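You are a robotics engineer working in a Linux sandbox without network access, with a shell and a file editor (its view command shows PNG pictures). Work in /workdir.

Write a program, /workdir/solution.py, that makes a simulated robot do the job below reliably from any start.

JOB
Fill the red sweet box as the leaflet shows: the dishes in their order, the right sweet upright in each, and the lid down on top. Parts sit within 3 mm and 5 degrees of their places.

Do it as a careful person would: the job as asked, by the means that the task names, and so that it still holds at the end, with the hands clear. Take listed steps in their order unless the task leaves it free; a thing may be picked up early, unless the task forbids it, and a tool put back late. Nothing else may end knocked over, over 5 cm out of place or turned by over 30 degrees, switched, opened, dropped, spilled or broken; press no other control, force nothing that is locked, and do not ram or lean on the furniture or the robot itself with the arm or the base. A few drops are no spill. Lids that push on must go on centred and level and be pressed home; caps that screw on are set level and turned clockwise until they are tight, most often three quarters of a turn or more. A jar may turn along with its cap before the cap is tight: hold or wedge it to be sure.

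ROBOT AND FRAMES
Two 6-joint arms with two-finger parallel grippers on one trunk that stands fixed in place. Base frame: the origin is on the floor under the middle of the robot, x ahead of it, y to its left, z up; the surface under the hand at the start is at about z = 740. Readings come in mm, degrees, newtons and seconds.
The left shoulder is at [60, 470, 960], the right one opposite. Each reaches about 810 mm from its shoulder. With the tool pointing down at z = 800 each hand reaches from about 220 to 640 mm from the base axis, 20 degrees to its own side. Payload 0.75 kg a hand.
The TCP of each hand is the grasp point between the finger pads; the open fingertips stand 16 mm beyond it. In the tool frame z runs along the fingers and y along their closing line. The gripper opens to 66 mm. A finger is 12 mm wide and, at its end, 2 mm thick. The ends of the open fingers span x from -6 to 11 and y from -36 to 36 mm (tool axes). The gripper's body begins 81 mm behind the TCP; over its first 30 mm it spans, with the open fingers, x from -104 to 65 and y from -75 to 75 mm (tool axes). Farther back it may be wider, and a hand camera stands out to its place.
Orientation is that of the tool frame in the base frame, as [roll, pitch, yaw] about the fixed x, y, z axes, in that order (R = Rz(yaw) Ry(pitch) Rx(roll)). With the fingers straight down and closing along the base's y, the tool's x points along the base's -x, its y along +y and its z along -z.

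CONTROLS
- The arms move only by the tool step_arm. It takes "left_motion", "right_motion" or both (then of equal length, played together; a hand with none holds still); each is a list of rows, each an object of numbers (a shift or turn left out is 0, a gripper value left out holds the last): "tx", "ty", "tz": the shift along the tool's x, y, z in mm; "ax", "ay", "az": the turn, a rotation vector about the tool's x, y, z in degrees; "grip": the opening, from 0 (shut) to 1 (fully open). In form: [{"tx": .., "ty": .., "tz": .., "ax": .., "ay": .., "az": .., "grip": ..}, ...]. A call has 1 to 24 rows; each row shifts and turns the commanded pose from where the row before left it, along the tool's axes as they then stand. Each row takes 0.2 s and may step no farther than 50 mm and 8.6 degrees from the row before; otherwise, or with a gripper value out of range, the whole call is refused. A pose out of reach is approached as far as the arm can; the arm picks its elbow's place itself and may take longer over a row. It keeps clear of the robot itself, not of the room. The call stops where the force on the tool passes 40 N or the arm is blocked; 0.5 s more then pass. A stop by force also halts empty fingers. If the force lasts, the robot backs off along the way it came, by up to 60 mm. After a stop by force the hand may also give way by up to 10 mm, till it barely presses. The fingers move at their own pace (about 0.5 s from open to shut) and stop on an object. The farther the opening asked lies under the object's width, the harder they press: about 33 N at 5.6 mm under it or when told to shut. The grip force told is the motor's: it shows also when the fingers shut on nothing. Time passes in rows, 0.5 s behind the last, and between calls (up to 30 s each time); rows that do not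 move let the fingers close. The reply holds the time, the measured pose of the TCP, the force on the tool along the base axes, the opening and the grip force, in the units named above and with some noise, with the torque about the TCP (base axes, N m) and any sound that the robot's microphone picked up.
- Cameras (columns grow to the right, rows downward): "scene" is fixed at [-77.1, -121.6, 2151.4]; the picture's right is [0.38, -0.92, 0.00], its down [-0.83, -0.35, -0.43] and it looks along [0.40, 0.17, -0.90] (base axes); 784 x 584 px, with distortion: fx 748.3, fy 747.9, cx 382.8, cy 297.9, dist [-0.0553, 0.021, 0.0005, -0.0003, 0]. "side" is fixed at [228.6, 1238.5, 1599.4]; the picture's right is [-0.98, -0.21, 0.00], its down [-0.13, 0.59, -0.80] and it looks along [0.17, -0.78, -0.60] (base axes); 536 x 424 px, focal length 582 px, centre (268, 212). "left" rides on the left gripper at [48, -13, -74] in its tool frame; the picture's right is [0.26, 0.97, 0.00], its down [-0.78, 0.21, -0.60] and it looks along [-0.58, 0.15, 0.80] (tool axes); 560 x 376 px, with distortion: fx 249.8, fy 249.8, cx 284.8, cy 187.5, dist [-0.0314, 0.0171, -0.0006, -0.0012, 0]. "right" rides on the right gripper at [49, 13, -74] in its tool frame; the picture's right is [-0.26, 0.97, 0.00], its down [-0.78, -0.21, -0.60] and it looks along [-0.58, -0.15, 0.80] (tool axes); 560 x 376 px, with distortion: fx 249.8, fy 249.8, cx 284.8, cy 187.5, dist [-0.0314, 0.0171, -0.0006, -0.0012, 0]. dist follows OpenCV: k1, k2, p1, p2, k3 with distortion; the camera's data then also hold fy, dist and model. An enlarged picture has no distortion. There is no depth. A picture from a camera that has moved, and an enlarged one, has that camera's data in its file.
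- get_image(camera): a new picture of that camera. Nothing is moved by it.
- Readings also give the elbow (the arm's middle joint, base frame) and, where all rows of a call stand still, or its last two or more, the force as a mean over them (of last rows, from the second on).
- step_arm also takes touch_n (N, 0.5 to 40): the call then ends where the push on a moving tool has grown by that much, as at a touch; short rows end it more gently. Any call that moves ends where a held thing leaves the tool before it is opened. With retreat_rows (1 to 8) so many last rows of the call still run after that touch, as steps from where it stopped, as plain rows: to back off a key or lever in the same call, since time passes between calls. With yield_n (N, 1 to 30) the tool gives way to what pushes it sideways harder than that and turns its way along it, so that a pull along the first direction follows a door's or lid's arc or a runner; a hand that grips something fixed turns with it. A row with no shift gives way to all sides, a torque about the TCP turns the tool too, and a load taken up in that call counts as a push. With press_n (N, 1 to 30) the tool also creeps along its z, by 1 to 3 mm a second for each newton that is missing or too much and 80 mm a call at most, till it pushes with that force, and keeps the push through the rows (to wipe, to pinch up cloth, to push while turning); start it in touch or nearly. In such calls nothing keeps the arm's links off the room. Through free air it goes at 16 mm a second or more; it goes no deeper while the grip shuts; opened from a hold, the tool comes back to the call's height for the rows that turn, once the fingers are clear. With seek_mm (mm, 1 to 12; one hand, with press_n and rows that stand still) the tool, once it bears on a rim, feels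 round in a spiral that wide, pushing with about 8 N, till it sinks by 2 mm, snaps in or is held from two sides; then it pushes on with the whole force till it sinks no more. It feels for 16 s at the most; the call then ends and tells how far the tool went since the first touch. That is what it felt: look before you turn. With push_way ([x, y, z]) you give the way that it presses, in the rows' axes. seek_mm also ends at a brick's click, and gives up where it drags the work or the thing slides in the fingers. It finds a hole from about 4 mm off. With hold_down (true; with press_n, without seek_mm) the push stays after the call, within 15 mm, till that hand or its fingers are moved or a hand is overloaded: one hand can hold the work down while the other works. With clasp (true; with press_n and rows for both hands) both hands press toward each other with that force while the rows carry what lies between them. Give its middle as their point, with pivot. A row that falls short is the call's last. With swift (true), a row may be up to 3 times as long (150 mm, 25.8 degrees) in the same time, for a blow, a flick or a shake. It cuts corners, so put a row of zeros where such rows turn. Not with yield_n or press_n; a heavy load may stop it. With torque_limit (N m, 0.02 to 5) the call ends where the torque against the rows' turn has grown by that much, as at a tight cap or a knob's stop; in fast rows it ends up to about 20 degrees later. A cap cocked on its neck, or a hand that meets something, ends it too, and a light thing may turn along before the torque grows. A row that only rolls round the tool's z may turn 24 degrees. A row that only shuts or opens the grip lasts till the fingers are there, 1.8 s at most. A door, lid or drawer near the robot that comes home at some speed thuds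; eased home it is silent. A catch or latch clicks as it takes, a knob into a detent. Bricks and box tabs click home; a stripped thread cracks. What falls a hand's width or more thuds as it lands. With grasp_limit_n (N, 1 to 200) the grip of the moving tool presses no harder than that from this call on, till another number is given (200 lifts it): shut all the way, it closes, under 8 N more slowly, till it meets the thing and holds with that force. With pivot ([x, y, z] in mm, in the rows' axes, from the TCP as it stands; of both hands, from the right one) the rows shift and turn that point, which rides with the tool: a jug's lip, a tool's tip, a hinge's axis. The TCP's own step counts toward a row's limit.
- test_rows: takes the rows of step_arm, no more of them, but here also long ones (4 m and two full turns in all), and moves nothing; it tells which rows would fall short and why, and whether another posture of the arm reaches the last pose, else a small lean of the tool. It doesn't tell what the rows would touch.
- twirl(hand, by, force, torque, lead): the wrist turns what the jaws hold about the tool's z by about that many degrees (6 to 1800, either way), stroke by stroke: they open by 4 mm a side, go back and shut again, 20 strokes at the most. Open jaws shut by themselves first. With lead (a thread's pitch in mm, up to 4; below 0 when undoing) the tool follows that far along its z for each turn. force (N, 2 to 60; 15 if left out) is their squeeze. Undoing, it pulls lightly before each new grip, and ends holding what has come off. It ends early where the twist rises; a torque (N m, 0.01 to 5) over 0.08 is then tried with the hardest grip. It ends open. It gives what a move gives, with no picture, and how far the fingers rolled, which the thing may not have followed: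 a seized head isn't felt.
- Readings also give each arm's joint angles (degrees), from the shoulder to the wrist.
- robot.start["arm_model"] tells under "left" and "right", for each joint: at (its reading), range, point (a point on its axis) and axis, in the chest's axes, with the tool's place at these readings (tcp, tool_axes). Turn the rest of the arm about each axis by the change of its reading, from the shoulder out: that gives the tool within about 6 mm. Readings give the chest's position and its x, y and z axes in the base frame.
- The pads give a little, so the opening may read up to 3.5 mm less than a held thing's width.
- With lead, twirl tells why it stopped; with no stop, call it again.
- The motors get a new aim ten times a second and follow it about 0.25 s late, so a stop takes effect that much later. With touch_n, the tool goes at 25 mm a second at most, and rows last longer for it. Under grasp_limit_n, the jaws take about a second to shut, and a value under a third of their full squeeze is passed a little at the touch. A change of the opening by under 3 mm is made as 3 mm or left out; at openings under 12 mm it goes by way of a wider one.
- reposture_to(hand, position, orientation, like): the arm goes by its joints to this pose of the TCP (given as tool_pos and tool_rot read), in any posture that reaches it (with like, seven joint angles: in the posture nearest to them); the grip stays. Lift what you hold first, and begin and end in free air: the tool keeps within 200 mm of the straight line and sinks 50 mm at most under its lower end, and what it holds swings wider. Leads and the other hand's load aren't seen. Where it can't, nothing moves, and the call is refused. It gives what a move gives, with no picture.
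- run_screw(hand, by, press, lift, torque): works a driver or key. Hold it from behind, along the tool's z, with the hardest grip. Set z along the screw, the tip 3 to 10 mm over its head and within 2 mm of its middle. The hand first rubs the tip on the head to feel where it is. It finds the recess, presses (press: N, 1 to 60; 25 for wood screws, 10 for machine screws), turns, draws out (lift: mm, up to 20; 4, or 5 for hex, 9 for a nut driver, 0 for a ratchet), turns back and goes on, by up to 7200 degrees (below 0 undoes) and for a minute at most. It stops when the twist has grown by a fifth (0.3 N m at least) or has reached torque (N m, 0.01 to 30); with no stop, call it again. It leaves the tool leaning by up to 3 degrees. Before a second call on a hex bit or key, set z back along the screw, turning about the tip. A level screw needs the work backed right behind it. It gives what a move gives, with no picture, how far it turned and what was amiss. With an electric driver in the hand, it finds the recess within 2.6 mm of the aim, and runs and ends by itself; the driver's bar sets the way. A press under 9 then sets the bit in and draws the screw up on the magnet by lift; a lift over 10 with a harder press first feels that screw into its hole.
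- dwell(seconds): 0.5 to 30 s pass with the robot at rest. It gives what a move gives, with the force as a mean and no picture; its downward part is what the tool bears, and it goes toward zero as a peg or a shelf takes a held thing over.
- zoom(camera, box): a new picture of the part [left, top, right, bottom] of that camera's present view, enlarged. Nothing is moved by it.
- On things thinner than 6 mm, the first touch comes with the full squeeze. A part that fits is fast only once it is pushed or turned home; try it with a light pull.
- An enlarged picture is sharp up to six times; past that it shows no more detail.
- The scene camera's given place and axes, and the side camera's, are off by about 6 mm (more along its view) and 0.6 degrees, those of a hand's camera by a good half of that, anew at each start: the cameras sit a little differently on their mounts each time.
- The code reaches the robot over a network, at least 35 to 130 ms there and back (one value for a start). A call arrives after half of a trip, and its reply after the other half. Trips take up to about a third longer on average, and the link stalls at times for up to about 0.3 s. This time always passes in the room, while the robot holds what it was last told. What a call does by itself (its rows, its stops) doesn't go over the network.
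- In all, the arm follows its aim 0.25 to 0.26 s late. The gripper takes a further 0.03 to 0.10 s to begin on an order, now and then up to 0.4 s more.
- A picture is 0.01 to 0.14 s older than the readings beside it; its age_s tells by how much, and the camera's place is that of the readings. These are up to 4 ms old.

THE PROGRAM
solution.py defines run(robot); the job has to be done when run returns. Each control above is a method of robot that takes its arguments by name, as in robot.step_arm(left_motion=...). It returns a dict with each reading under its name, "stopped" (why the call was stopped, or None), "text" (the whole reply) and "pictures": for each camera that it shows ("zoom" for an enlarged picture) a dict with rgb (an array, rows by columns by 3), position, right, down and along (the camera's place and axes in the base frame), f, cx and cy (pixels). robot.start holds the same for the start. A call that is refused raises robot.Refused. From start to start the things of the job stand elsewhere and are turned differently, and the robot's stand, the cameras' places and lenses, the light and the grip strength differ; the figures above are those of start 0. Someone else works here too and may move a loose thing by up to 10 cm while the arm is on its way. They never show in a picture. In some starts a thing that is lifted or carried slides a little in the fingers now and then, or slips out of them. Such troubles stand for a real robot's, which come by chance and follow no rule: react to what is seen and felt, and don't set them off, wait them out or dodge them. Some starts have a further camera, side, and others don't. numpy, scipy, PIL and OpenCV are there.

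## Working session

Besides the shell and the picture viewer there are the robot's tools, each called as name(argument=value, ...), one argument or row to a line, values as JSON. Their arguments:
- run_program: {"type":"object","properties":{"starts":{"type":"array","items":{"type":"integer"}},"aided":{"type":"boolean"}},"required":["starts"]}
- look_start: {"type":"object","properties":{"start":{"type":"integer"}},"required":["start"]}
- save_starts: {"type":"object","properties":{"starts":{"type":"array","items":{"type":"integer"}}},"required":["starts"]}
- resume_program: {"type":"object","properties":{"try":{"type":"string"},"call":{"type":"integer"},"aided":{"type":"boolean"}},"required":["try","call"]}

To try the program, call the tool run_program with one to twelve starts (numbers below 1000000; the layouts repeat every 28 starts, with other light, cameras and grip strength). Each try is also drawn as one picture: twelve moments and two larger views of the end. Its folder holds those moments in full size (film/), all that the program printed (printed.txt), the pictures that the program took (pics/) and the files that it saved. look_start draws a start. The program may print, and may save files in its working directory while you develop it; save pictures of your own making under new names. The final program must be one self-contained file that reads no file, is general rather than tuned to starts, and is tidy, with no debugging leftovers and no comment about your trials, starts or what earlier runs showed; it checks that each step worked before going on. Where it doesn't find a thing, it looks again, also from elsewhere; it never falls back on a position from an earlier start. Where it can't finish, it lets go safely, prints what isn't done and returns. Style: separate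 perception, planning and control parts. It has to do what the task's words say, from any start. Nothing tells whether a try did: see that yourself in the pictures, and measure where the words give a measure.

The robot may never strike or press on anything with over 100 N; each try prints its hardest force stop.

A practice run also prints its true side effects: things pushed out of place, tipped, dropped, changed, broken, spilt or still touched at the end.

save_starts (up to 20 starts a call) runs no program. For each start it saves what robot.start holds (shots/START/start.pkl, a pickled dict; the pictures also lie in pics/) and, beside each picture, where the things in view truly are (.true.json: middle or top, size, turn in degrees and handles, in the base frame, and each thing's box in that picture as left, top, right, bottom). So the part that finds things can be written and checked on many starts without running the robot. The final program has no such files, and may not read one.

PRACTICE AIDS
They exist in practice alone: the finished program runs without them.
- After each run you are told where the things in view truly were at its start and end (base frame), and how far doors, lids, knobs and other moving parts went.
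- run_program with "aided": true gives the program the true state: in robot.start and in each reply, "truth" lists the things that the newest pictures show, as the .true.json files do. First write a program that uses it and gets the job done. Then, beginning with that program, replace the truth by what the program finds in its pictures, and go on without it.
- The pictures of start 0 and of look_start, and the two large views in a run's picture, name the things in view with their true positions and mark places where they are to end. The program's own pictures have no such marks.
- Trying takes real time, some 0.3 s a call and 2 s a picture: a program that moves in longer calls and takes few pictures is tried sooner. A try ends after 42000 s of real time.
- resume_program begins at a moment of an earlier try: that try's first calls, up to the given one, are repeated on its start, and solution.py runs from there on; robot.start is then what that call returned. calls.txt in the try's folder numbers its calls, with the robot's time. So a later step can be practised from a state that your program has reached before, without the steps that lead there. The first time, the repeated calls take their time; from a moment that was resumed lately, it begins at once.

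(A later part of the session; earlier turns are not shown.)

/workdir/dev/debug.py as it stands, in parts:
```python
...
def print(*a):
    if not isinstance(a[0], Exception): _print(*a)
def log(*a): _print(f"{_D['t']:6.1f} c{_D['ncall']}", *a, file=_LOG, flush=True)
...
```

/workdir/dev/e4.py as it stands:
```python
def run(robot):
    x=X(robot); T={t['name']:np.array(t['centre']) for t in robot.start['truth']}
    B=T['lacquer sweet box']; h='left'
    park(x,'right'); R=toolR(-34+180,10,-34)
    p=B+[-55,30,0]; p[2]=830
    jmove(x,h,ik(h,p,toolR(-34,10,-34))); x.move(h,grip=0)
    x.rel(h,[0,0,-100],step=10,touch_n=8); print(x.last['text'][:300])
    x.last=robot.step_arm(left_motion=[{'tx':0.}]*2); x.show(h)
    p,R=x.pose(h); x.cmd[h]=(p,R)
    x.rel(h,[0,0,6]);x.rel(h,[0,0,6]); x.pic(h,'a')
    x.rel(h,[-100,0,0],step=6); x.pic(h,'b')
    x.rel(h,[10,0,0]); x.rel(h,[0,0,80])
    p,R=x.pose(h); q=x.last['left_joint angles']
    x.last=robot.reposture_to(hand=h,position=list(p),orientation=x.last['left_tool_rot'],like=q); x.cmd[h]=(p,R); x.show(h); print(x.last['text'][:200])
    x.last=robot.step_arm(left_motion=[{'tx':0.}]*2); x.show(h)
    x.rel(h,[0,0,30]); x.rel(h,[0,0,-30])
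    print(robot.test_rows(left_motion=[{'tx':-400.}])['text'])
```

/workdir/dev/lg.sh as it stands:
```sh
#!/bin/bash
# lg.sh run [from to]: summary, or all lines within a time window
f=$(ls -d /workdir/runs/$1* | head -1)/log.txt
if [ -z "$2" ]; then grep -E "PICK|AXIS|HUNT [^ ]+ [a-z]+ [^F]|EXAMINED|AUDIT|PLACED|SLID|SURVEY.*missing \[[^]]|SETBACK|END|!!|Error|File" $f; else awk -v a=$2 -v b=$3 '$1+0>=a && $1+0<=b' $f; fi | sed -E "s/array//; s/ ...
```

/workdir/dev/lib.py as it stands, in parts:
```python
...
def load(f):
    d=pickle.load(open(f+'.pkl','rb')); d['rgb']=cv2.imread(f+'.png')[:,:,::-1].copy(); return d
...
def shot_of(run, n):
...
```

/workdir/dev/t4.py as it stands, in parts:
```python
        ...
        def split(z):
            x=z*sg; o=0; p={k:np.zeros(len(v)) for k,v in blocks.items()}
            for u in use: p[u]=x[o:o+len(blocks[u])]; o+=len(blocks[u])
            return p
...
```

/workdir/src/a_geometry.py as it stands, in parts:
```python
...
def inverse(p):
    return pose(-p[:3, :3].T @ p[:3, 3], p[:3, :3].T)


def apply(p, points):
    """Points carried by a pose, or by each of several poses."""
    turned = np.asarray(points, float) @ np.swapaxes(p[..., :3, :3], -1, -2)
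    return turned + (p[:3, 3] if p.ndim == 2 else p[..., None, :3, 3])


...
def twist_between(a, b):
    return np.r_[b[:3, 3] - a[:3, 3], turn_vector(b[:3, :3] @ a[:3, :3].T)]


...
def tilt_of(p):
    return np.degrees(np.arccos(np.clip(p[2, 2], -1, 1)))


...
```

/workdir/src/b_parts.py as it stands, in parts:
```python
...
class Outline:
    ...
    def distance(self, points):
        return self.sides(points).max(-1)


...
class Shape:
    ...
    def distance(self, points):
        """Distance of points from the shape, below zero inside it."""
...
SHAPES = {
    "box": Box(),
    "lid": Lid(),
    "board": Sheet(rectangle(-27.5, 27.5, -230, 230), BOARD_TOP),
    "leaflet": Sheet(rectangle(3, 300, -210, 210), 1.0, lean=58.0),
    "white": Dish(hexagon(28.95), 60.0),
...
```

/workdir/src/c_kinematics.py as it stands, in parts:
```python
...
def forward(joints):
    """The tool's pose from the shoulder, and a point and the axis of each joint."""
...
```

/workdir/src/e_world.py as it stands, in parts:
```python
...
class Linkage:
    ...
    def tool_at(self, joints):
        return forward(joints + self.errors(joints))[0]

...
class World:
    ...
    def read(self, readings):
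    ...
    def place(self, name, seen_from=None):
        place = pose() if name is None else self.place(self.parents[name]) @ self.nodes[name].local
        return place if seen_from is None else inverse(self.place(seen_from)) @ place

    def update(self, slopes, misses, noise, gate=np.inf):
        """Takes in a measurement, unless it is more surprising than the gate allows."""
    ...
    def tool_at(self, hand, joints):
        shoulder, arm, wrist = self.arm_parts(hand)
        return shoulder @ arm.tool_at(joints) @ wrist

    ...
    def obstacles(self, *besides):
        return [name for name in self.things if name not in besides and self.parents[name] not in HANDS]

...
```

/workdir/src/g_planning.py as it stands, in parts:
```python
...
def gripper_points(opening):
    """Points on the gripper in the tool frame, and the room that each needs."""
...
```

View /workdir/runs/018_start7/film.png

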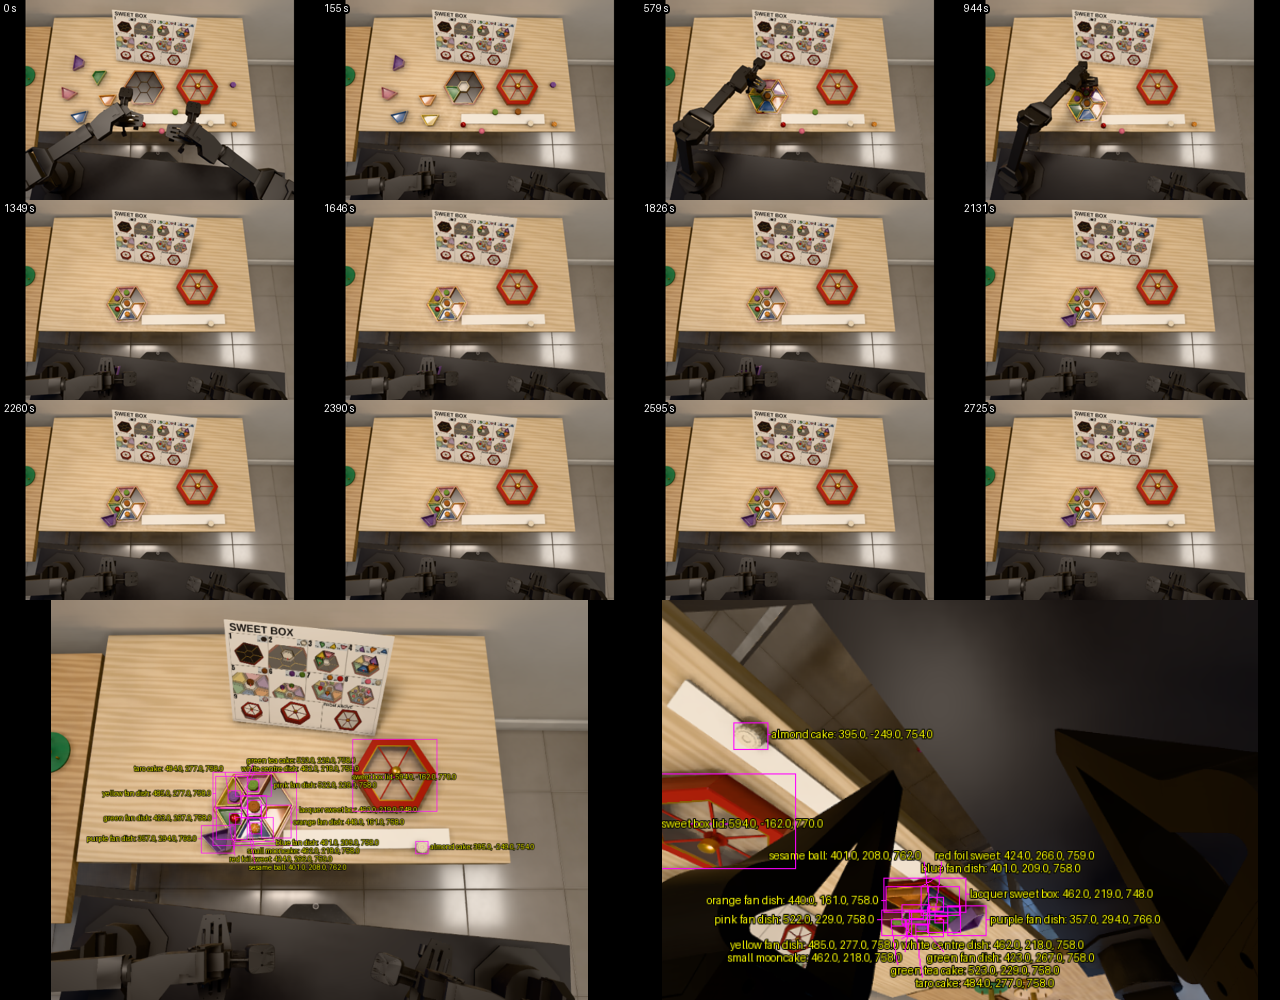

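```bash
cd /workdir && dev/lg.sh 018_start7 645 701 | cut -c1-150; echo; dev/lg.sh 018_start7 1164 1228 | grep -v " p[0-9]" | cut -c1-150; echo; dev/lg.sh 018_start7 1329 1350 | cut -c1-150
```

```text
 645.4 c461 p208 r box74 purple69 board70 tea60 peach67 foil77
 645.4 c462 p209 r tea72
 645.4 c462 AXIS tea rest 41.8 up 41.8 toppled 28.6 best 12 -> 16 TRUE 15
 645.4 c462 PICK tea left tilt 28 cost 5.2 to box at [436.7 -52.2 752.8] lean 16 TRUE [441, -51, 753] 15
 656.5 c465 p210 l board61 tea63 peach66 almond37
 658.6 c466 line z 48.9 miss [-0.5 1.5 -0.2 0.1 0. 0.1] F [-2.5, 4, 0.9]
 658.6 c467 p211 l board64 tea68 peach55
 660.1 c468 line z 27.8 miss [ 0. -1.8 1. 0.2 0.2 -0.1] F [-2.9, 3.9, 1]
 660.9 c469 line z 27.8 miss [ 0.4 -0.8 -0.5 0.3 0.2 -0.1] F [1.4, -3.7, -1.1]
 664.2 c470 grip 0 {grasp_limit_n: 3.0} -> 25.9 2.8
 666.1 c471 line z 74.3 miss [-0.3 -0.3 -8. 0.5 0.6 -0.3] F [0.6, -1.6, -1.8]
 666.1 c472 p212 l board66 tea55 peach57 almond59
 666.1 c472 held tea vs plan [ 1.8 -0. -4.4 0. -1.1 0. ] open 26.6
 669.6 c474 p213 l box63 pink67 yellow74 purple64 orange67 blue62 white78 tea58 mooncake62
 669.6 c474 held tea vs plan [ 1.4 0. -4.5 0. 0.6 0. ] open 26.6
 671.9 c475 line z 67.7 miss [-1.1 0.2 -0.3 -0.1 0.3 0.1] F [-0.8, 0.1, 0.8]
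 673.7 c476 line z 30.7 miss [ 2.3 -1.9 6.3 -0.6 -0.2 -0.1] F [-3.9, 2.5, 4]
 674.7 c477 line z 30.7 miss [ 3.1 -2.7 5.8 -0.7 -0.6 -0.2] F [-1.1, 1, 8.4]
 675.7 c478 line z 30.7 miss [ 3.1 -2.6 5.8 -0.6 -0.5 -0.3] F [0.1, 0.1, 9.4]
 676.7 c479 line z 30.7 miss [ 2.9 -2.4 5.6 -0.6 -0.7 -0.1] F [0.7, 0.2, 9.7]
 677.6 c480 line z 30.7 miss [ 2.6 -1.8 5.1 -0.4 -0.6 -0.2] F [1.7, -0.1, 12.2]
 677.6 c481 p214 l box59 pink69 yellow62 purple78 white75 tea55 mooncake61
 677.6 c481 held tea vs plan [ 1.3 0.1 -4.2 0.1 0.8 0. ] open 26.6
 679.0 c482 line z 31.0 miss [ 2.2 -1. 5.2 -0.6 -0.4 0.3] F [0.4, -2.2, 10.2]
 680.0 c483 line z 31.0 miss [ 2.3 -1.1 5.1 -0.6 -0.5 0.1] F [1, 0, 11.3]
 681.0 c484 line z 31.0 miss [ 2.3 -1.1 5.1 -0.5 -0.5 0.2] F [-1.3, 1.3, 13]
 682.0 c485 line z 31.0 miss [ 2.4 -1.2 5.3 -0.1 -0.7 -0.3] F [-1.9, 1.9, 13.8]
 682.9 c486 line z 31.0 miss [ 2.6 -1.2 5. -0.5 -0.5 -0.2] F [-3.5, 1.1, 15.2]
 682.9 c487 p215 l box59 pink69 yellow62 purple78 white74 tea55 mooncake59
 682.9 c487 held tea vs plan [ 1.2 0.2 -3.9 0.2 1.8 0. ] open 26.5
 684.2 c488 line z 31.5 miss [ 2.9 -1.1 4.3 -0.1 -0.5 0.1] F [-4.9, 3.4, 13]
 685.2 c489 line z 31.5 miss [ 3.2 -1.1 4. -0.5 -0.8 -0.2] F [1.5, -1, 15.2]
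 686.2 c490 line z 31.5 miss [ 3.1 -1.1 4. -0.2 -0.7 -0.1] F [-1.8, 2.2, 15.2]
 687.2 c491 line z 31.5 miss [ 3. -1.1 4.1 -0.2 -0.7 -0.1] F [1.5, 0.6, 14.9]
 688.2 c492 line z 31.5 miss [ 3. -1.1 4. -0.2 -0.7 -0.2] F [2.3, 0.8, 16.1]
 688.2 c493 p216 l box59 pink69 yellow67 purple78 white79 tea55 mooncake58
 688.2 c493 held tea vs plan [ 1.1 0.2 -3.7 0.2 2.7 0. ] open 26.5
 689.4 c494 line z 31.8 miss [ 3. -1.2 3.5 -0.1 -0.5 0.1] F [-3.8, 3.8, 16]
 690.4 c495 line z 31.8 miss [ 2.8 -1.4 3.6 -0.2 -0.6 -0.2] F [4.2, -1.1, 15.5]
 691.4 c496 line z 31.8 miss [ 2.7 -1.4 3.5 -0.2 -0.6 -0.4] F [4.1, -1.6, 16.1]
 692.4 c497 line z 31.8 miss [ 2.7 -1.4 3.5 -0.2 -0.6 -0.4] F [2.9, -0.7, 15.8]
 693.3 c498 line z 31.8 miss [ 2.6 -1.3 3.5 -0.2 -0.5 -0.4] F [4.3, 0.3, 18.4]
 693.3 c499 p217 l box61 pink68 yellow69 purple76 white80 tea55 mooncake59
 693.3 c499 held tea vs plan [ 1.1 0.3 -3.4 0.3 3.4 0. ] open 26.3
 694.6 c500 line z 32.2 miss [ 2.6 -1.2 3.2 -0.1 -0.5 -0.3] F [-1.7, 2.3, 16.9]
 695.6 c501 line z 32.2 miss [ 2.5 -1.4 3.1 -0.1 -0.4 -0.3] F [6.9, -2.7, 17.6]
 696.6 c502 line z 32.2 miss [ 2.4 -1.3 3.1 -0.1 -0.4 -0.3] F [5, -1.9, 18.4]
 697.4 c503 line z 32.2 miss [ 2.4 -1.3 3. -0.1 -0.4 -0.2] F [3.1, -1.3, 19.2]
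 698.1 c504 line z 32.2 miss [ 2.3 -1.2 3. -0.1 -0.5 -0.2] F [4.4, -2.6, 20.5]
 699.7 c505 !! left hand out of reach, approached as far as the arm can: row 1 row 1: the arm cant take that pose from this posture; short by 0.0 mm a
 699.7 c505 SETBACK the left arm fell short

1164.1 c881 AXIS foil rest 615.6 up 619.1 toppled 628.8 best 51 -> 0 TRUE 0
1164.1 c881 PLACED foil [-1.4, -1.9, 0. , 0.2, -0. ], TRUE r=60.3 a=1.3 foot=[749, 769] tilt=0 yaw=-28
1164.1 c881 PICK foil left tilt 10 cost 7.9 to box at [417.8 264.9 757.7] lean 0 TRUE [422, 265, 759] 0
1174.3 c884 line z 55.3 miss [ -0.3 -1.2 -10. -0.2 0.9 -1.7] F [-2.2, 1.6, 0.7]
1175.3 c885 line z 55.3 miss [ 1. -0.8 -5.5 -0.1 0.5 -1.7] F [1.3, 0.2, -2]
1176.5 c887 line z 55.6 miss [ 4.1 -2.1 -0.8 -0.6 -0.6 -1.5] F [1.9, -0.6, -1.5]
1177.5 c888 line z 55.6 miss [ 2.4 -1.3 -0.9 -0.5 -0.5 -1.4] F [1.7, -1.6, -1.4]
1178.4 c889 line z 55.6 miss [ 1.1 -0.4 -1. -0.2 -0.2 -1.3] F [2.7, -1.4, -1.5]
1179.8 c890 line z 31.2 miss [ 6.4 -5.1 4.8 -1.3 -0.7 -0.8] F [-7.8, 4.6, 13.2]
1180.9 c891 line z 31.2 miss [ 6.1 -4.8 4.3 -0.9 -0.8 -1.2] F [-2.6, 2.3, 10.5]
1181.9 c892 line z 31.2 miss [ 5.9 -4.7 3.9 -1. -0.9 -1.1] F [-0.3, -0.3, 10.8]
1182.9 c893 line z 31.2 miss [ 3.7 -4.2 2.9 -0.7 -0.6 -1.4] F [-0.6, -1.5, 3.3]
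1183.8 c894 line z 31.2 miss [ 0.7 -0.8 -1.1 -0.1 -0.2 -1. ] F [-1.1, -1.5, 0.7]
1185.0 c895 grip 0 {grasp_limit_n: 3.0} -> 29.3 4.0
1185.0 c896 held foil vs plan [ 0.2 0.1 -1.4 -0. -0.3 -0. ] open 29.3
1186.9 c897 line z 35.5 miss [-0.7 0.8 -0.9 -0.3 0.6 -0.5] F [0.2, -1.1, -2.1]
1187.7 c898 line z 35.5 miss [-0.2 0.9 -1.1 -0.5 0.1 -0.3] F [3.5, 0, -1.8]
1188.5 c899 line z 35.5 miss [-0.4 0.5 -0.2 -0.3 0.1 -0.7] F [-0.2, 0.4, -2.3]
1189.3 c900 line z 35.5 miss [ 0.1 0.3 -0.1 -0.4 -0. -0.7] F [-1.3, 0.4, -1]
1190.0 c901 line z 35.5 miss [ 0.1 0.3 -0.1 -0.4 -0. -0.7] F [-0.8, 0.9, -0.9]
1190.0 c902 held foil vs plan [ 0.4 0.1 -1.5 0. -0.3 -0. ] open 29.3
1191.1 c903 line z 35.4 miss [-0.3 -0.3 -0.3 -0.4 0. -0.5] F [0, 0.4, -0.2]
1192.3 c904 grip 33.3 {grasp_limit_n: 200} -> 33.5 0.0
1193.9 c905 line z 65.2 miss [-1. 1.3 1.3 -0.1 0. -0.4] F [0.1, -0.7, -1]
1195.9 c906 line z 105.9 miss [-0. 4.6 5.8 0.1 -0.9 0.3] F [1.9, -1, -1.7]
1206.8 c916 AXIS foil rest 616.1 up 620.3 toppled 629.6 best 129 -> 0 TRUE 0
1206.8 c916 PLACED foil [-1.5, -5.7, 0. , 0.2, -0. ], TRUE r=56.1 a=0.9 foot=[749, 769] tilt=0 yaw=-29
1206.8 c916 PICK foil left tilt 10 cost 10.4 to box at [420.4 261.6 757.7] lean 0 TRUE [425, 262, 759] 0
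1217.4 c919 line z 55.3 miss [ 1.1 -0.8 -4.2 0.7 -0.4 1.6] F [-0.8, -0.1, 0.9]
1219.1 c921 line z 31.1 miss [ 6. -2.9 12.6 0.7 -0.8 1.4] F [-7.5, 4.6, 27.6]
1220.3 c922 line z 31.1 miss [ 6.2 -2.7 12.2 0.2 -1.2 1.1] F [-6.9, 3.2, 32.6]
1221.5 c923 line z 31.1 miss [ 6.4 -2.7 12. 0.1 -1.2 0.7] F [-6.9, 2.8, 37.8]
1222.8 c924 !! stopped in row 3 left hand: the force on the tool passed its limit at 43 N the readings are from after the stop; the commanded pose is 
1222.8 c924 SETBACK the left arm stopped in row 3 left hand: the force on the tool passed its limit at 43 N the readings are from after the stop; the 
1224.5 c925 line z 85.0 miss [-0.9 0.6 0.2 0.1 -0. 0.2] F [0.4, 0, -1.4]
1227.8 c929 PICK foil left tilt 0 cost 10.8 to box at [420.5 261.4 758. ] lean 0 TRUE [425, 262, 759] 0

1329.2 c1005 p437 l box67 pink70 purple70 yellow80 orange73 green79 blue82 white77 board62 mooncake63 peach70 tea64 taro80 foil75
1329.2 c1006 p438 l box84 purple90 mooncake83 peach92
1329.2 c1006 AXIS peach rest 1105.5 up 1105.5 toppled 969.2 best 0 -> 0 TRUE 0
1329.2 c1006 PLACED peach [-0.2, 1.7, -0.2, 0.2, 0. ], TRUE r=61.2 a=-0.6 foot=[749, 777] tilt=0 yaw=26
1329.2 c1006 PICK peach left tilt 10 cost 10.4 to box at [495.4 171.1 759.2] lean 0 TRUE [499, 171, 763] 0
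1336.1 c1008 p439 l box69 purple68 pink71 orange68 yellow83 blue78 green78 white74 board63 peach72 mooncake66 tea72 taro74 foil59
1338.2 c1009 line z 62.5 miss [ 0.2 -0.1 0.2 0.1 0.1 -0. ] F [0.2, 0, 1.3]
1338.2 c1010 p440 l box58 purple57 pink65 orange58 yellow76 white77 board54 peach82 tea79 mooncake75 taro77
1340.1 c1011 line z 29.6 miss [ 1.4 -3.6 7.1 -0.3 -0.4 -0.3] F [-6.4, 3.2, 9.9]
1341.1 c1012 line z 29.6 miss [ 1.7 -3.6 6.6 -0.5 -0.6 -0.4] F [-3.8, 1.7, 15.3]
1342.0 c1013 line z 29.6 miss [ 1.8 -3.5 6.7 -0.4 -0.7 -0.4] F [-2.2, -1.1, 13.9]
1343.0 c1014 line z 29.6 miss [ 1.9 -3.4 6.6 -0.5 -0.7 -0.3] F [-3.2, -0.5, 15.6]
1344.0 c1015 line z 29.6 miss [ 2.1 -3.2 6.5 -0.5 -0.8 -0.3] F [-1.5, -0.5, 14.3]
1344.0 c1015 SETBACK the fingers do not get round peach
1346.0 c1016 line z 85.0 miss [-2.9 1.8 -8.1 0.5 0.9 -0.2] F [-0.3, -1, -2.4]
1349.4 c1020 PICK purple left tilt -12 cost 4.8 to box at [504.6 170. 747.9] lean 6 TRUE [98, 209, 982] 10
```

```bash
cd /workdir && cat > dev/t40.py <<'E'
import glob,re,sys,numpy as np,collections
SW='mooncake taro tea sesame foil peach almond'.split()
num=lambda s:[float(x) for x in re.findall(r'-?\d+\.?\d*(?:e-?\d+)?',s)]
rows=[];blocked=[]
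for f in sorted(sum((glob.glob(f'runs/{r}*/log.txt') for r in sys.argv[1:]),[])):
    L=open(f).read().split('\n'); n=collections.Counter(); cur=None
    for i,l in enumerate(L):
        w=l.split()
        if len(w)<4: continue
        if w[2]=='PICK': cur=dict(run=f.split('/')[1],t=w[0],name=w[3],tilt=int(w[6]),cost=float(w[8]),lines=[],phase='pick',pl=[],held=None,op=None)
        if cur is None: continue
        if w[2]=='grip':
            if cur['phase']=='pick': cur['phase']='carry'; cur['op']=num(l.split('->')[1])[0]
            else: cur['phase']='after'
        if w[2]=='held': cur['held']=num(l.split('plan')[1])[:6]
        if w[2]=='line':
            v=num(l.split('line')[1]); 
            if cur['phase']=='pick': cur['pl'].append(v)
            if cur['phase']=='carry': cur['lines'].append(v)
        if w[2]=='PLACED' and w[3] in SW and 'TRUE' in l:
            e=num(l.split(w[3])[1].split('TRUE')[0]); r,a=num(l.split('TRUE')[1])[:2]
            tr=r if w[3]=='mooncake' else np.hypot(r-62.6,np.radians(a)*62.6)
            n[w[3]]+=1; cur.update(k=n[w[3]],est=np.hypot(*e[:2]),true=tr,e=e); rows.append(cur)
for k in (1,2,3):
    R=[r for r in rows if r['k']==k]
    if R: print('placing',k,len(R),'est',np.percentile([r['est'] for r in R],[25,50,75,90,97,100]).round(1),'true',np.percentile([r['true'] for r in R],[25,50,75,90,97,100]).round(1))
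d=np.array([r['true']-r['est'] for r in rows]); print('true-est',d.mean().round(2),d.std().round(2),np.sort(d)[-6:].round(1))
for lo,hi in ((0,.7),(.7,1.1),(1.1,1.5),(1.5,1.9),(1.9,2.3),(2.3,9)):
    T=[r['true'] for r in rows if lo<=r['est']<hi]; print(lo,hi,len(T),np.mean(T).round(2),np.sort(T)[-4:].round(1))
for s in SW: R=[r for r in rows if r['name']==s and r['k']==1]; print(s,'est',np.mean([r['est'] for r in R]).round(2),'open',np.percentile([r['op'] for r in R],[0,25,50,75,100]),'heldz',np.percentile([r['held'][2] for r in R],[0,25,50,75,100]).round(1))
for r in rows:
    a,b=r['pl'][-1],r['lines'][-1]
    if a[3]>2 or b[3]>1.5 or len(r['lines'])>12: print(r['run'],r['t'],r['name'],r['k'],'tilt',r['tilt'],'cost',r['cost'],'pickmiss',a[1:4],'F',a[-1],'placemiss',b[1:4],'F',b[-1],'n',len(r['lines']),'held',r['held'][:3],'est',round(r['est'],1))
E
python dev/t40.py 016 017 018; cat dev/show.py | head -30
```

```text
placing 1 116 est [0.5 0.8 1.3 1.7 2.4 5.9] true [0.7 1.1 1.5 2.1 3.1 5.8]
placing 2 22 est [0.6 0.7 1.  1.6 3.7 5.9] true [0.7 1.  1.4 2.3 4.2 6.6]
placing 3 6 est [0.7 0.8 1.1 2.  2.6 2.9] true [0.9 1.  2.3 2.8 2.9 2.9]
true-est 0.27 0.53 [1.5 1.5 1.5 1.6 1.6 1.8]
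0 0.7 64 0.9 [1.7 2.  2.2 2.2]
0.7 1.1 38 1.11 [1.9 2.2 2.2 2.3]
1.1 1.5 21 1.32 [1.8 1.9 2.  2.9]
1.5 1.9 10 1.81 [2.  2.1 2.2 3.2]
1.9 2.3 3 1.91 [1.5 2.  2.2]
2.3 9 9 3.57 [3.1 3.2 5.8 6.6]
mooncake est 0.99 open [27.2 29.5 31.5 31.6 31.9] heldz [-4.4 -2.3 -0.8  0.1  1.8]
taro est 0.8 open [26.  26.7 28.  29.1 29.8] heldz [-3.  -0.4  0.1  0.6  2.5]
tea est 0.88 open [26.9 27.8 28.5 29.5 29.6] heldz [-1.4 -0.2  0.1  0.4  1.5]
sesame est 0.68 open [24.4 26.1 26.8 27.1 27.5] heldz [-3.2 -1.4 -0.7 -0.1  0.4]
foil est 1.54 open [29.1 29.2 29.4 29.4 29.6] heldz [-5.3 -2.7 -1.8 -1.2  1. ]
peach est 1.14 open [27.1  27.8  28.1  28.55 29.2 ] heldz [-3.6 -1.2 -0.8  0.1  1. ]
almond est 0.77 open [25.5  27.25 29.1  29.55 30.  ] heldz [-3.2 -0.9 -0.2  0.5  0.7]
016_start1 514.7 mooncake 2 tilt 0 cost 6.6 pickmiss [1.5, -0.9, 2.6] F 4.5 placemiss [-0.1, -0.7, 0.0] F -1.5 n 5 held [0.5, 0.1, -0.3] est 1.0
017_start10 618.5 tea 1 tilt 10 cost 2.1 pickmiss [-0.4, 0.1, -0.8] F -1.7 placemiss [0.4, 0.5, 0.0] F -0.2 n 16 held [-0.3, 0.0, 0.3] est 1.2
017_start18 900.8 almond 1 tilt 28 cost 3.4 pickmiss [-0.9, 0.4, -0.2] F 1.6 placemiss [0.4, 0.1, 1.0] F 0.8 n 13 held [-0.8, -0.3, -1.1] est 1.3
018_start11 889.6 peach 1 tilt 0 cost 3.3 pickmiss [0.3, -1.1, -0.0] F 1.1 placemiss [0.1, 0.7, -0.6] F -1.1 n 13 held [-0.3, 0.1, -0.8] est 1.7
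018_start11 931.1 peach 2 tilt 0 cost 10.8 pickmiss [1.3, -2.0, 2.9] F 8.2 placemiss [0.3, -0.1, -0.2] F -1.9 n 2 held [0.4, 0.2, -0.4] est 1.0
018_start5 309.7 mooncake 1 tilt 20 cost 4.9 pickmiss [0.8, -0.3, 2.5] F -1.0 placemiss [-0.2, 0.2, 0.4] F 0.8 n 9 held [-2.8, 0.2, 1.8] est 0.9
018_start6 843.0 peach 2 tilt 0 cost 10.2 pickmiss [1.6, -1.7, 2.6] F 10.6 placemiss [0.5, -0.1, 0.2] F -1.7 n 6 held [1.1, 0.0, -0.5] est 0.6
018_start7 900.8 tea 1 tilt 10 cost 9.5 pickmiss [-0.0, 0.2, 0.7] F 0.6 placemiss [-0.5, 0.9, -1.1] F -0.9 n 16 held [1.1, 0.5, 0.1] est 0.7
018_start7 1008.0 sesame 1 tilt 10 cost 2.4 pickmiss [0.0, 1.3, -3.5] F -1.5 placemiss [0.4, -0.3, -0.3] F -2.2 n 26 held [0.0, 0.1, -3.2] est 1.3
018_start7 1088.0 foil 1 tilt 0 cost 2.6 pickmiss [2.0, -0.1, -2.0] F -1.8 placemiss [0.3, 0.2, -0.2] F -0.6 n 29 held [-0.9, -0.1, -5.3] est 2.4
# usage: show.py run cols scale n1 n2 ... [raw]
from lib import *
a=sys.argv[1:]; raw='raw' in a; a=[x for x in a if x!='raw']
ims=[]
for n in a[3:]:
    run=a[0]
    if '/' in n: run,n=a[0]+'_start'+n.split('/')[0],n.split('/')[1]
    s=shot_of(run,n); im=canvas(s.view,float(a[2])) if raw else overlay(s,s.meta.get('after'),scale=float(a[2]))
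    cv2.putText(im,'p'+n,(4,14),0,.5,(0,255,0),1); ims.append(im)
c=int(a[1]); h=max(i.shape[0] for i in ims); w=max(i.shape[1] for i in ims)
M=np.zeros((h*-(-len(ims)//c),w*c,3),np.uint8)
for i,im in enumerate(ims): M[i//c*h:i//c*h+im.shape[0],i%c*w:i%c*w+im.shape[1]]=im
cv2.imwrite('/workdir/dev/m1.png',M)
```

```bash
cd /workdir && cat dev/lib.py dev/ed.py; cat > dev/t41.py <<'E'
from lib import *
import pickle
def probe(run,pic,t):
    s=shot_of(run,pic); w=s.world
    M=pickle.load(open(f'/workdir/runs/{run}/moves.pkl','rb')); m=min(M,key=lambda m:abs(m['t']-t)); h=m['hand']
    for label,q in (('got ',m['q']),('want',m['want'])):
        tool=w.tool_at(h,q); pts,need=gripper_points(round(w.openings[h])); P=apply(tool,pts); out=[]
        for n in w.obstacles():
            d=SHAPES[n].distance(apply(inverse(w.place(n)),P))
            for side in (-1,1):
                k=np.flatnonzero(pts[:,1]*side>0); i=k[d[k].argmin()]
                if d[i]<3.5: out.append(f'{n}{side:+d} {d[i]:.1f} at {pts[i].round(0)}')
        print(run,t,label,'open',w.openings[h],'tilt',round(180-tilt_of(tool)),' | '.join(out))
for a in (('018_start7','214',674.7),('018_start7','440',1341.1)): probe(*a)
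import re
for run,t in (('018_start7',1180.9),('018_start7',1219.1),('018_start11',None),('018_start6',None),('016_start1',None)):
    L=open(f'/workdir/runs/{run}/log.txt').read().split('\n')
    if t is None:
        t0={'018_start11':931.1,'018_start6':843.0,'016_start1':514.7}[run]
        i=next(i for i,l in enumerate(L) if l.split() and l.split()[0][0].isdigit() and float(l.split()[0])>t0 and ' grip ' in l); t=float(L[i-1].split()[0])
    pic=[l.split()[2][1:] for l in L if re.match(r' *[\d.]+ c\d+ +p\d+ ',l) and float(l.split()[0])<t][-1]
    probe(run,pic,t)
E
cd dev && python t41.py && python show.py 018_start7 2 1.3 214 440
```

```text
import glob, pickle, json, sys, time
sys.path.insert(0,'/workdir/dev'); from mont import mont
for _f in sorted(glob.glob('/workdir/src/*.py')): exec(compile(open(_f).read(),_f,'exec'))
np.set_printoptions(precision=2, suppress=True, linewidth=200)
KEY={'lacquer sweet box':'box','sweet box lid':'lid','small mooncake':'mooncake','green tea cake':'tea','red foil sweet':'foil','long sweet board':'board'}
def key(n): return KEY.get(n,n.split()[0])
def truth(s):
    T={}
    for f in glob.glob(f'/workdir/shots/{s}/pics/*.true.json'):
        for t in json.load(open(f))['things']: T[key(t['name'])]=t
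    return T
def start(s): return pickle.load(open(f'/workdir/shots/{s}/start.pkl','rb'))
def load(f):
    d=pickle.load(open(f+'.pkl','rb')); d['rgb']=cv2.imread(f+'.png')[:,:,::-1].copy(); return d
def canvas(view,s=2): return cv2.resize((255*(view.rgb[:,:,::-1]/255.)**.75).astype(np.uint8),None,fx=s,fy=s,interpolation=cv2.INTER_CUBIC)
def draw(view,C,s=2,im=None,col=(255,255,0),text=None):
    if im is None: im=canvas(view,s)
    uv=(view.pixels(C)+.5)*s-.5
    for u,v in uv: cv2.circle(im,(int(u*8),int(v*8)),11,col,-1,cv2.LINE_AA,3)
    if text and len(uv): cv2.putText(im,text,tuple(int(a) for a in uv.mean(0)),0,.45,col,1,cv2.LINE_AA)
    return im
def shot_of(run, n):
    f=sorted(glob.glob(f'/workdir/runs/{run}*'))[0]+f'/p{int(n):03d}'
    d=pickle.load(open(f+'.pkl','rb')); d['rgb']=cv2.imread(f+'.jpg')[:,:,::-1].copy()
    w=World(); b=d['before']; w.nodes={}
    for k,v in b['nodes'].items():
        n=Linkage() if 'weights' in v else Rigid(None); vars(n).update(v); w.nodes[k]=n
    w.parents=dict(b['parents']); w.spans=dict(b['spans']); w.cov=b['cov'].astype(float); w.openings=dict(b['openings'])
    for k,v in b.get('extra',{}).items(): setattr(w,k,v)
    s=Shot(w,d["camera"],View(d)); s.meta=d
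    t=w.table; w.table=rectangle(*WORK_AREA)
    if isinstance(t,dict): vars(w.table).update(t)
    w.woods.setdefault("scene camera",np.array([.14,-.25,4.9]))
    return s
def overlay(s, places=None, names=None, scale=2):
    places=places or {k:s.world.place(k,s.camera) for k in s.world.things}
    places={k:p for k,p in places.items() if k in SHAPES}
    bl=s.blockers(places); im=canvas(s.view,scale)
    for k,p in places.items():
        if names and k not in names: continue
        e=s.edges(k,p,bl)
        if len(e): draw(s.view,apply(p,e.middles),scale,im,(0,255,0) if k=='box' else (255,255,0))
    return im
def replay(run, ns):
    w=None
    for n in ns:
        s=shot_of(run,n)
        if w is None: w=s.world
        else: w.read(s.meta['read']); s.world=w
        yield s
import glob
def sub(mod,a,b,n=1):
    f=glob.glob(f'/workdir/src/{mod}_*.py')[0]; s=open(f).read()
    assert s.count(a)==n,(mod,a[:60],s.count(a)); open(f,'w').write(s.replace(a,b))
def between(mod,a,b,new):
    f=glob.glob(f'/workdir/src/{mod}_*.py')[0]; s=open(f).read()
    assert s.count(a)==1,(mod,a[:60],s.count(a)); i=s.index(a); j=s.index(b,i+1) if b else len(s); open(f,'w').write(s[:i]+new+s[j:])
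018_start7 674.7 got  open 26.6 tilt 28 pink-1 2.3 at [ -8. -23.   1.] | pink+1 -0.5 at [-6. 22.  4.]
018_start7 674.7 want open 26.6 tilt 27 yellow-1 0.5 at [-10. -27.  -6.] | pink-1 -1.2 at [ -8. -23.   1.] | pink+1 -1.0 at [-8. 23.  1.] | purple+1 0.6 at [-10.  27.  -6.]
018_start7 1341.1 got  open 37.1 tilt 10 purple-1 -0.1 at [ -6. -27.   4.] | purple+1 -0.1 at [10. 23. 10.] | peach-1 -2.4 at [  3. -18.  16.]
018_start7 1341.1 want open 37.1 tilt 10 white-1 -0.6 at [ -9. -30.  -2.] | purple-1 -0.8 at [ -4. -23.  10.] | purple+1 0.0 at [13. 28.  1.] | peach-1 1.9 at [  3. -18.  16.] | peach+1 2.0 at [ 3. 18. 16.]
018_start7 1180.9 got  open 34.0 tilt 11 green-1 -1.3 at [ 10. -22.  10.] | green+1 -0.3 at [11. 24.  7.] | foil+1 -1.6 at [-2. 17. 16.]
018_start7 1180.9 want open 34.0 tilt 10 green-1 0.4 at [ 12. -25.   4.] | green+1 0.1 at [12. 25.  4.] | foil-1 1.8 at [  3. -17.  16.] | foil+1 2.2 at [ 3. 17. 16.]
018_start7 1219.1 got  open 34.0 tilt 10 green-1 1.0 at [ -3. -20.  13.] | green+1 -0.1 at [-3. 20. 13.] | foil-1 -0.4 at [  3. -17.  16.]
018_start7 1219.1 want open 34.0 tilt 10 green-1 -0.6 at [ -4. -22.  10.] | green+1 -0.8 at [-6. 25.  4.] | yellow+1 1.2 at [-9. 29. -2.] | blue-1 -0.2 at [ -8. -27.   1.] | foil-1 1.8 at [  3. -17.  13.] | foil+1 1.3 at [ 3. 17. 13.]
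018_start11 948.1 got  open 37.1 tilt 1 purple-1 -0.6 at [ 12. -27.   4.] | purple+1 -0.9 at [11. 25.  7.] | peach-1 0.5 at [  8. -18.  16.] | peach+1 3.3 at [ 3. 18. 16.]
018_start11 948.1 want open 37.1 tilt 0 pink+1 2.3 at [14. 30. -2.] | purple-1 -0.7 at [ 12. -27.   4.] | purple+1 -1.2 at [11. 25.  7.] | orange-1 1.7 at [ 14. -30.  -2.] | peach-1 1.6 at [  3. -18.  16.] | peach+1 2.3 at [ 3. 18. 16.]
018_start6 861.0 got  open 37.0 tilt 1 purple-1 -0.8 at [ 12. -27.   4.] | purple+1 -0.6 at [11. 25.  7.] | peach-1 0.7 at [  3. -18.  16.] | peach+1 2.8 at [ 8. 18. 16.]
018_start6 861.0 want open 37.0 tilt 0 pink+1 2.6 at [14. 30. -2.] | purple-1 -0.8 at [ 11. -25.   7.] | purple+1 -0.7 at [11. 25.  7.] | orange-1 1.5 at [ 13. -28.   1.] | peach-1 2.2 at [  3. -18.  16.] | peach+1 1.7 at [ 3. 18. 16.]
016_start1 529.9 got  open 38.6 tilt 2 white-1 -0.5 at [  3. -26.   7.] | white+1 0.0 at [11. 26.  7.] | mooncake-1 2.0 at [  8. -19.  16.] | mooncake+1 3.0 at [ 3. 19. 16.]
016_start1 529.9 want open 38.6 tilt 1 white-1 -0.7 at [ 11. -26.   7.] | white+1 0.1 at [-5. 26.  7.] | mooncake-1 2.2 at [  8. -19.  16.] | mooncake+1 2.8 at [ 3. 19. 16.]
```

View /workdir/dev/m1.png

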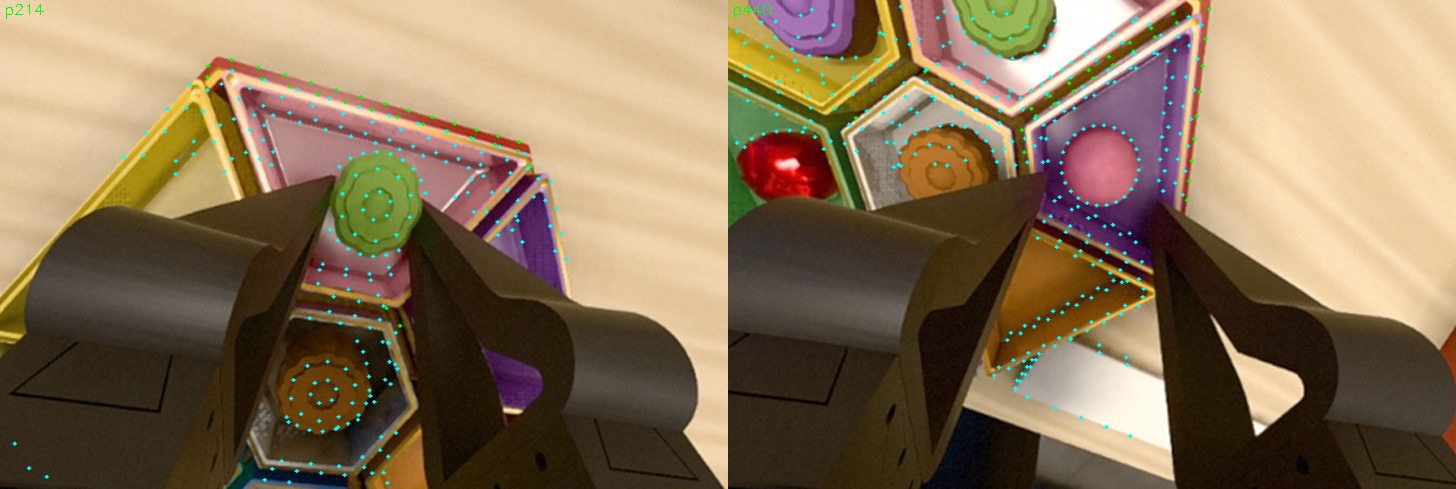

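```bash
cd /workdir && grep -n -E "^ *50[4-8]\b" runs/018_start7/calls.txt | cut -c1-400; grep -rhoE "out of reach.*" runs/*/log.txt runs/*/printed.txt | cut -c1-330 | sort | uniq | head -8; grep -l reposture runs/*/calls.txt dev/*.py; cat > dev/t42.py <<'E'
from lib import *
M=pickle.load(open('/workdir/runs/018_start7/moves.pkl','rb'))
np.set_printoptions(precision=1)
for m in M:
    if m['hand']=='left' and (669<m['t']<675 or 697<m['t']<712 or 835<m['t']<856): print(round(m['t']),'q',m['q'],'aim-q',m['aim']-m['q'],'cart',twist_between(forward(m['q'])[0],forward(m['aim'])[0]))
E
cd dev; python t42.py
```

```text
504:504 698.1 s step_arm
505:505 699.7 s step_arm
506:506 701.7 s step_arm
507:507 705.6 s step_arm
508:508 705.7 s get_image
out of reach, approached as far as the arm can: row 1 (row 1: joint 6 at its end (1 is at the shoulder); short by 5.0 mm and 3.0 degrees)
out of reach, approached as far as the arm can: row 1 (row 1: joint 6 at its end (1 is at the shoulder); short by 5.0 mm and 5.0 degrees)
out of reach, approached as far as the arm can: row 1 (row 1: joint 6 at its end (1 is at the shoulder); short by 8.0 mm and 4.0 degrees)
out of reach, approached as far as the arm can: row 1 (row 1: joint 6 at its end (1 is at the shoulder); short by 8.0 mm and 5.0 degrees)
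out of reach, approached as far as the arm can: row 1 (row 1: the arm can't take that pose from this posture; short by 0.0 mm and 5.0 degrees)
out of reach, approached as far as the arm can: row 1 (row 1: the arm would meet the robot's body; short by 1.0 mm and 7.0 degrees)
out of reach, approached as far as the arm can: row 1 (row 1: the arm would meet the robot's body; short by 1.0 mm and 8.0 degrees)
out of reach, approached as far as the arm can: row 1 (row 1: the arm would meet the robot's body; short by 10.0 mm and 1.0 degrees)
runs/006_start0/calls.txt
dev/e4.py
670 q [-34.9  37.5  86.8  34.6  37.6 109.3] aim-q [ 0.2 -1.2  0.3  0.9 -0.1 -0.7] cart [ 3.5  2.  10.7 -0.3 -1.3  0.2]
672 q [-33.1  38.1  87.9  31.   33.  119.6] aim-q [ 0.3  0.1  0.4  0.6 -0.5 -0. ] cart [ 0.7  3.6 -2.3  0.3 -0.1 -0.2]
674 q [-33.   42.1  87.5  34.   29.2 116.2] aim-q [-0.1  0.6  0.   1.6 -0.5 -1.3] cart [ 0.7 -0.5 -3.9  0.3 -0.5 -0.3]
675 q [-33.   42.2  87.5  34.5  28.8 115.6] aim-q [-0.4  0.7  0.8  1.2 -0.1 -0.9] cart [ -6.3   1.7 -10.6   1.1   0.7  -0.5]
697 q [-32.2  42.8  85.6  28.2  31.2 122.4] aim-q [-0.4  2.3  2.2  0.4  0.2 -0.8] cart [-20.7   9.9 -33.2   2.5   3.7   0.1]
698 q [-32.2  42.8  85.7  28.4  31.1 122.2] aim-q [-0.3  2.3  2.2  0.2  0.3 -0.6] cart [-20.6  10.5 -33.8   2.5   3.9   0.2]
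702 q [-32.5  37.3  92.7  30.9  29.3 118.7] aim-q [ 0.2 -1.3 -7.8 -5.8  7.2  7.5] cart [ 23.3 -11.9  45.7  -0.2  -0.9  -0.3]
706 q [-86.6 -15.7 124.3   0.4  70.8  -4.3] aim-q [ 4.7  0.5 -8.  -1.1  7.4  4.8] cart [ 19.5 -11.1  38.   -0.2   1.    0.2]
708 q [-85.1 -14.1 123.4  -0.1  71.7  -3.4] aim-q [ 4.8  1.1 -8.8 -0.8  7.5  4.8] cart [ 22.  -14.9  39.1  -0.4   0.8   0.1]
835 q [-33.2  28.4  90.2   2.5  60.4  -3.5] aim-q [  0.1   0.4 -10.   -0.1   8.6   1.2] cart [ 21.6 -12.5  44.3  -0.4  -0.8  -0.7]
842 q [-40.4  30.1  88.   18.4  60.8  81. ] aim-q [  0.6   1.6 -10.5  -1.3   8.1   4. ] cart [ 22.6 -13.1  36.7  -0.1  -0.   -0.5]
850 q [-29.2  38.1  76.4  -5.6  71.9 -33.6] aim-q [  0.4   2.6 -12.1   0.3   9.5  -1.5] cart [24.2 -8.9 36.2  0.1  0.   1. ]
852 q [-30.3  42.5  79.1  -5.1  65.4 -35.3] aim-q [-0.   1.  -9.3  0.5  8.4 -1. ] cart [ 20.  -10.7  34.1   0.3  -0.    0.1]
854 q [-30.4  41.4  79.9  -4.7  64.9 -35.7] aim-q [ 0.3 -0.2 -9.4  0.3  8.4 -0.8] cart [ 24.  -10.8  45.3  -0.5  -1.1   0.4]
855 q [-30.5  42.9  80.2  -5.   62.7 -35.7] aim-q [ 0.   1.4 -8.6  0.5  7.9 -0.9] cart [18.1 -9.9 27.3  0.5  0.5  0. ]
```

```bash
cd /workdir && grep -n -B3 -A6 reposture dev/e4.py | cut -c1-220; tail -12 runs/006_start0/printed.txt | cut -c1-330
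```

```text
11-    x.rel(h,[-100,0,0],step=6); x.pic(h,'b')
12-    x.rel(h,[10,0,0]); x.rel(h,[0,0,80])
13-    p,R=x.pose(h); q=x.last['left_joint angles']
14:    x.last=robot.reposture_to(hand=h,position=list(p),orientation=x.last['left_tool_rot'],like=q); x.cmd[h]=(p,R); x.show(h); print(x.last['text'][:200])
15-    x.last=robot.step_arm(left_motion=[{'tx':0.}]*2); x.show(h)
16-    x.rel(h,[0,0,30]); x.rel(h,[0,0,-30])
17-    print(robot.test_rows(left_motion=[{'tx':-400.}])['text'])
t: 20.7
left_tool_pos: [406.2, 168.8, 835.4]
left_tool_rot: [179.5, 9.2, 145.8]
left_ft_force: [-0.1, -0.2, 2.3]
left_moment: [0.02, -0.03, -0.01]
left_opening: 0.0
left_gripper_force: 26.5
left_joint
t=21.7 left pos [406.1 168.8 835. ] err [-1.5  0.1 -3.5] rerr [ 0.06  0.44 -0.03] F [0.5, -1.4, 1.5] o 0.0 25.7 q [41.7, 25.4, 0.0, 99.9, -2.3, 45.7, 9.0] []
t=22.6 left pos [401.1 173.5 849.8] err [ -6.5   4.8 -18.7] rerr [1.63 2.04 0.03] F [-0.3, 0.4, -2.3] o 0.0 25.3 q [41.7, 23.9, 0.0, 98.9, -2.2, 50.4, 8.8] []
t=23.4 left pos [406.9 168.  835. ] err [-0.7 -0.7 -3.5] rerr [ 0.17  0.61 -0.13] F [0.2, 0.5, 1.5] o 0.0 25.7 q [41.7, 25.7, 0.0, 99.3, -2.1, 46.2, 8.8] []
left hand would fall short: row 1 (row 1: joint 2 at its end (1 is at the shoulder); short by 228.0 mm and 0.0 degrees; no clear posture reaches the last pose from here)
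```

```bash
cd /workdir && grep -rhoE "!! stopped.*" runs/*/log.txt | cut -c1-230 | sed -E 's/[0-9]+/N/g' | sort | uniq -c | head; cat > dev/t43.py <<'E'
import glob,re,sys,numpy as np
num=lambda s:[float(x) for x in re.findall(r'-?\d+\.?\d*(?:e-?\d+)?',s)]
np.set_printoptions(precision=1,suppress=True,linewidth=160)
for f in sorted(sum((glob.glob(f'runs/{r}*/log.txt') for r in sys.argv[1:]),[])):
    V=[];prev=None;out=[];what=''
    for l in open(f):
        w=l.split()
        if len(w)>3 and w[2]=='PICK': what=w[3]
        if len(w)>3 and w[2]=='line':
            v=num(l.split('line')[1]); V.append(v)
            if prev and abs(prev[0]-v[0])<.05 and prev[3]>2 and v[3]>2 and (not out or float(w[0])-out[-1][0]>30): out.append((float(w[0]),what,v[0],prev[3],v[3],prev[-1],v[-1]))
            prev=v
    V=np.array(V); free=V[V[:,0]>60]
    print(f.split('/')[1],'Fz free',np.percentile(free[:,-1],[0,50,95,100]),out)
E
python dev/t43.py 016 017 018 | cut -c1-420
```

```text
      3 !! stopped in row N (left hand): the force on the tool passed its limit at N N (the readings are from after the stop); the commanded pose is now the measured one
      3 !! stopped in row N (left hand): the held thing left the tool; the commanded pose is now the measured one
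      1 !! stopped in row N (right hand): the held thing left the tool; the commanded pose is now the measured one
016_start1 Fz free [-4.1 -1.5  1.1  2. ] [(527.6, 'mooncake', 34.8, 2.9, 2.6, 5.0, 5.0)]
016_start15 Fz free [-3.2 -1.4  0.3  0.5] []
016_start17 Fz free [-2.9 -1.4  1.1  2. ] [(260.8, 'yellow', 51.0, 4.0, 4.3, 0.9, 0.8), (1043.3, 'peach', 23.4, 2.8, 2.6, 5.4, 4.2), (1250.2, 'peach', 28.2, 13.9, 13.7, 16.9, 21.2), (1288.5, 'peach', 31.3, 17.8, 17.6, 21.2, 29.3), (1349.5, 'foil', 25.1, 19.2, 19.3, 25.5, 31.1), (1442.0, 'peach', 33.1, 7.5, 6.9, 10.6, 14.0)]
016_start2 Fz free [-3.5 -1.4  1.1  2.1] []
016_start8 Fz free [-3.9 -1.6  1.   6.3] [(246.4, 'purple', 50.2, 3.9, 2.7, -0.9, -1.2)]
016_start9 Fz free [-4.3 -1.5  1.2  1.8] []
017_start10 Fz free [-4.6 -1.3  0.9  4.9] []
017_start13 Fz free [-4.4 -1.6  1.3  4. ] []
017_start15 Fz free [-4.2 -1.6  1.2  1.8] []
017_start16 Fz free [-3.9 -1.4  1.4  3.5] []
017_start17 Fz free [-3.4 -1.4  1.3  3.9] []
017_start18 Fz free [-3.4 -1.5  1.4  2. ] []
018_start0 Fz free [-4.3 -1.4  1.3  1.5] [(209.0, 'pink', 72.3, 4.4, 4.1, 0.4, -1.2)]
018_start11 Fz free [-4.  -1.3  1.1  1.3] [(336.2, 'purple', 48.1, 2.2, 2.3, 1.0, 0.2), (945.8, 'peach', 30.4, 4.6, 3.6, 6.2, 5.9)]
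018_start3 Fz free [-4.3 -1.5  1.1  2.8] []
018_start5 Fz free [-4.3 -1.5  1.1  4.5] [(326.9, 'mooncake', 43.2, 15.9, 4.8, 0.7, 0.8), (915.1, 'lid', 62.7, 2.9, 2.8, 0.4, -0.1)]
018_start6 Fz free [-4.2 -1.4  0.9  1.9] [(858.5, 'peach', 30.3, 4.2, 3.2, 4.6, 6.0)]
018_start7 Fz free [-2.7 -1.2  1.3  1.9] [(523.0, 'taro', 43.0, 3.6, 3.0, 0.9, -0.7), (674.7, 'tea', 30.7, 6.3, 5.8, 4.0, 8.4), (856.2, 'mooncake', 37.0, 3.2, 3.4, 10.8, 2.6), (1030.3, 'sesame', 71.4, 9.2, 5.5, 1.3, 0.0), (1180.9, 'foil', 31.2, 4.8, 4.3, 13.2, 10.5), (1220.3, 'foil', 31.1, 12.6, 12.2, 27.6, 32.6), (1341.1, 'peach', 29.6, 7.1, 6.6, 9.9, 15.3)]
```

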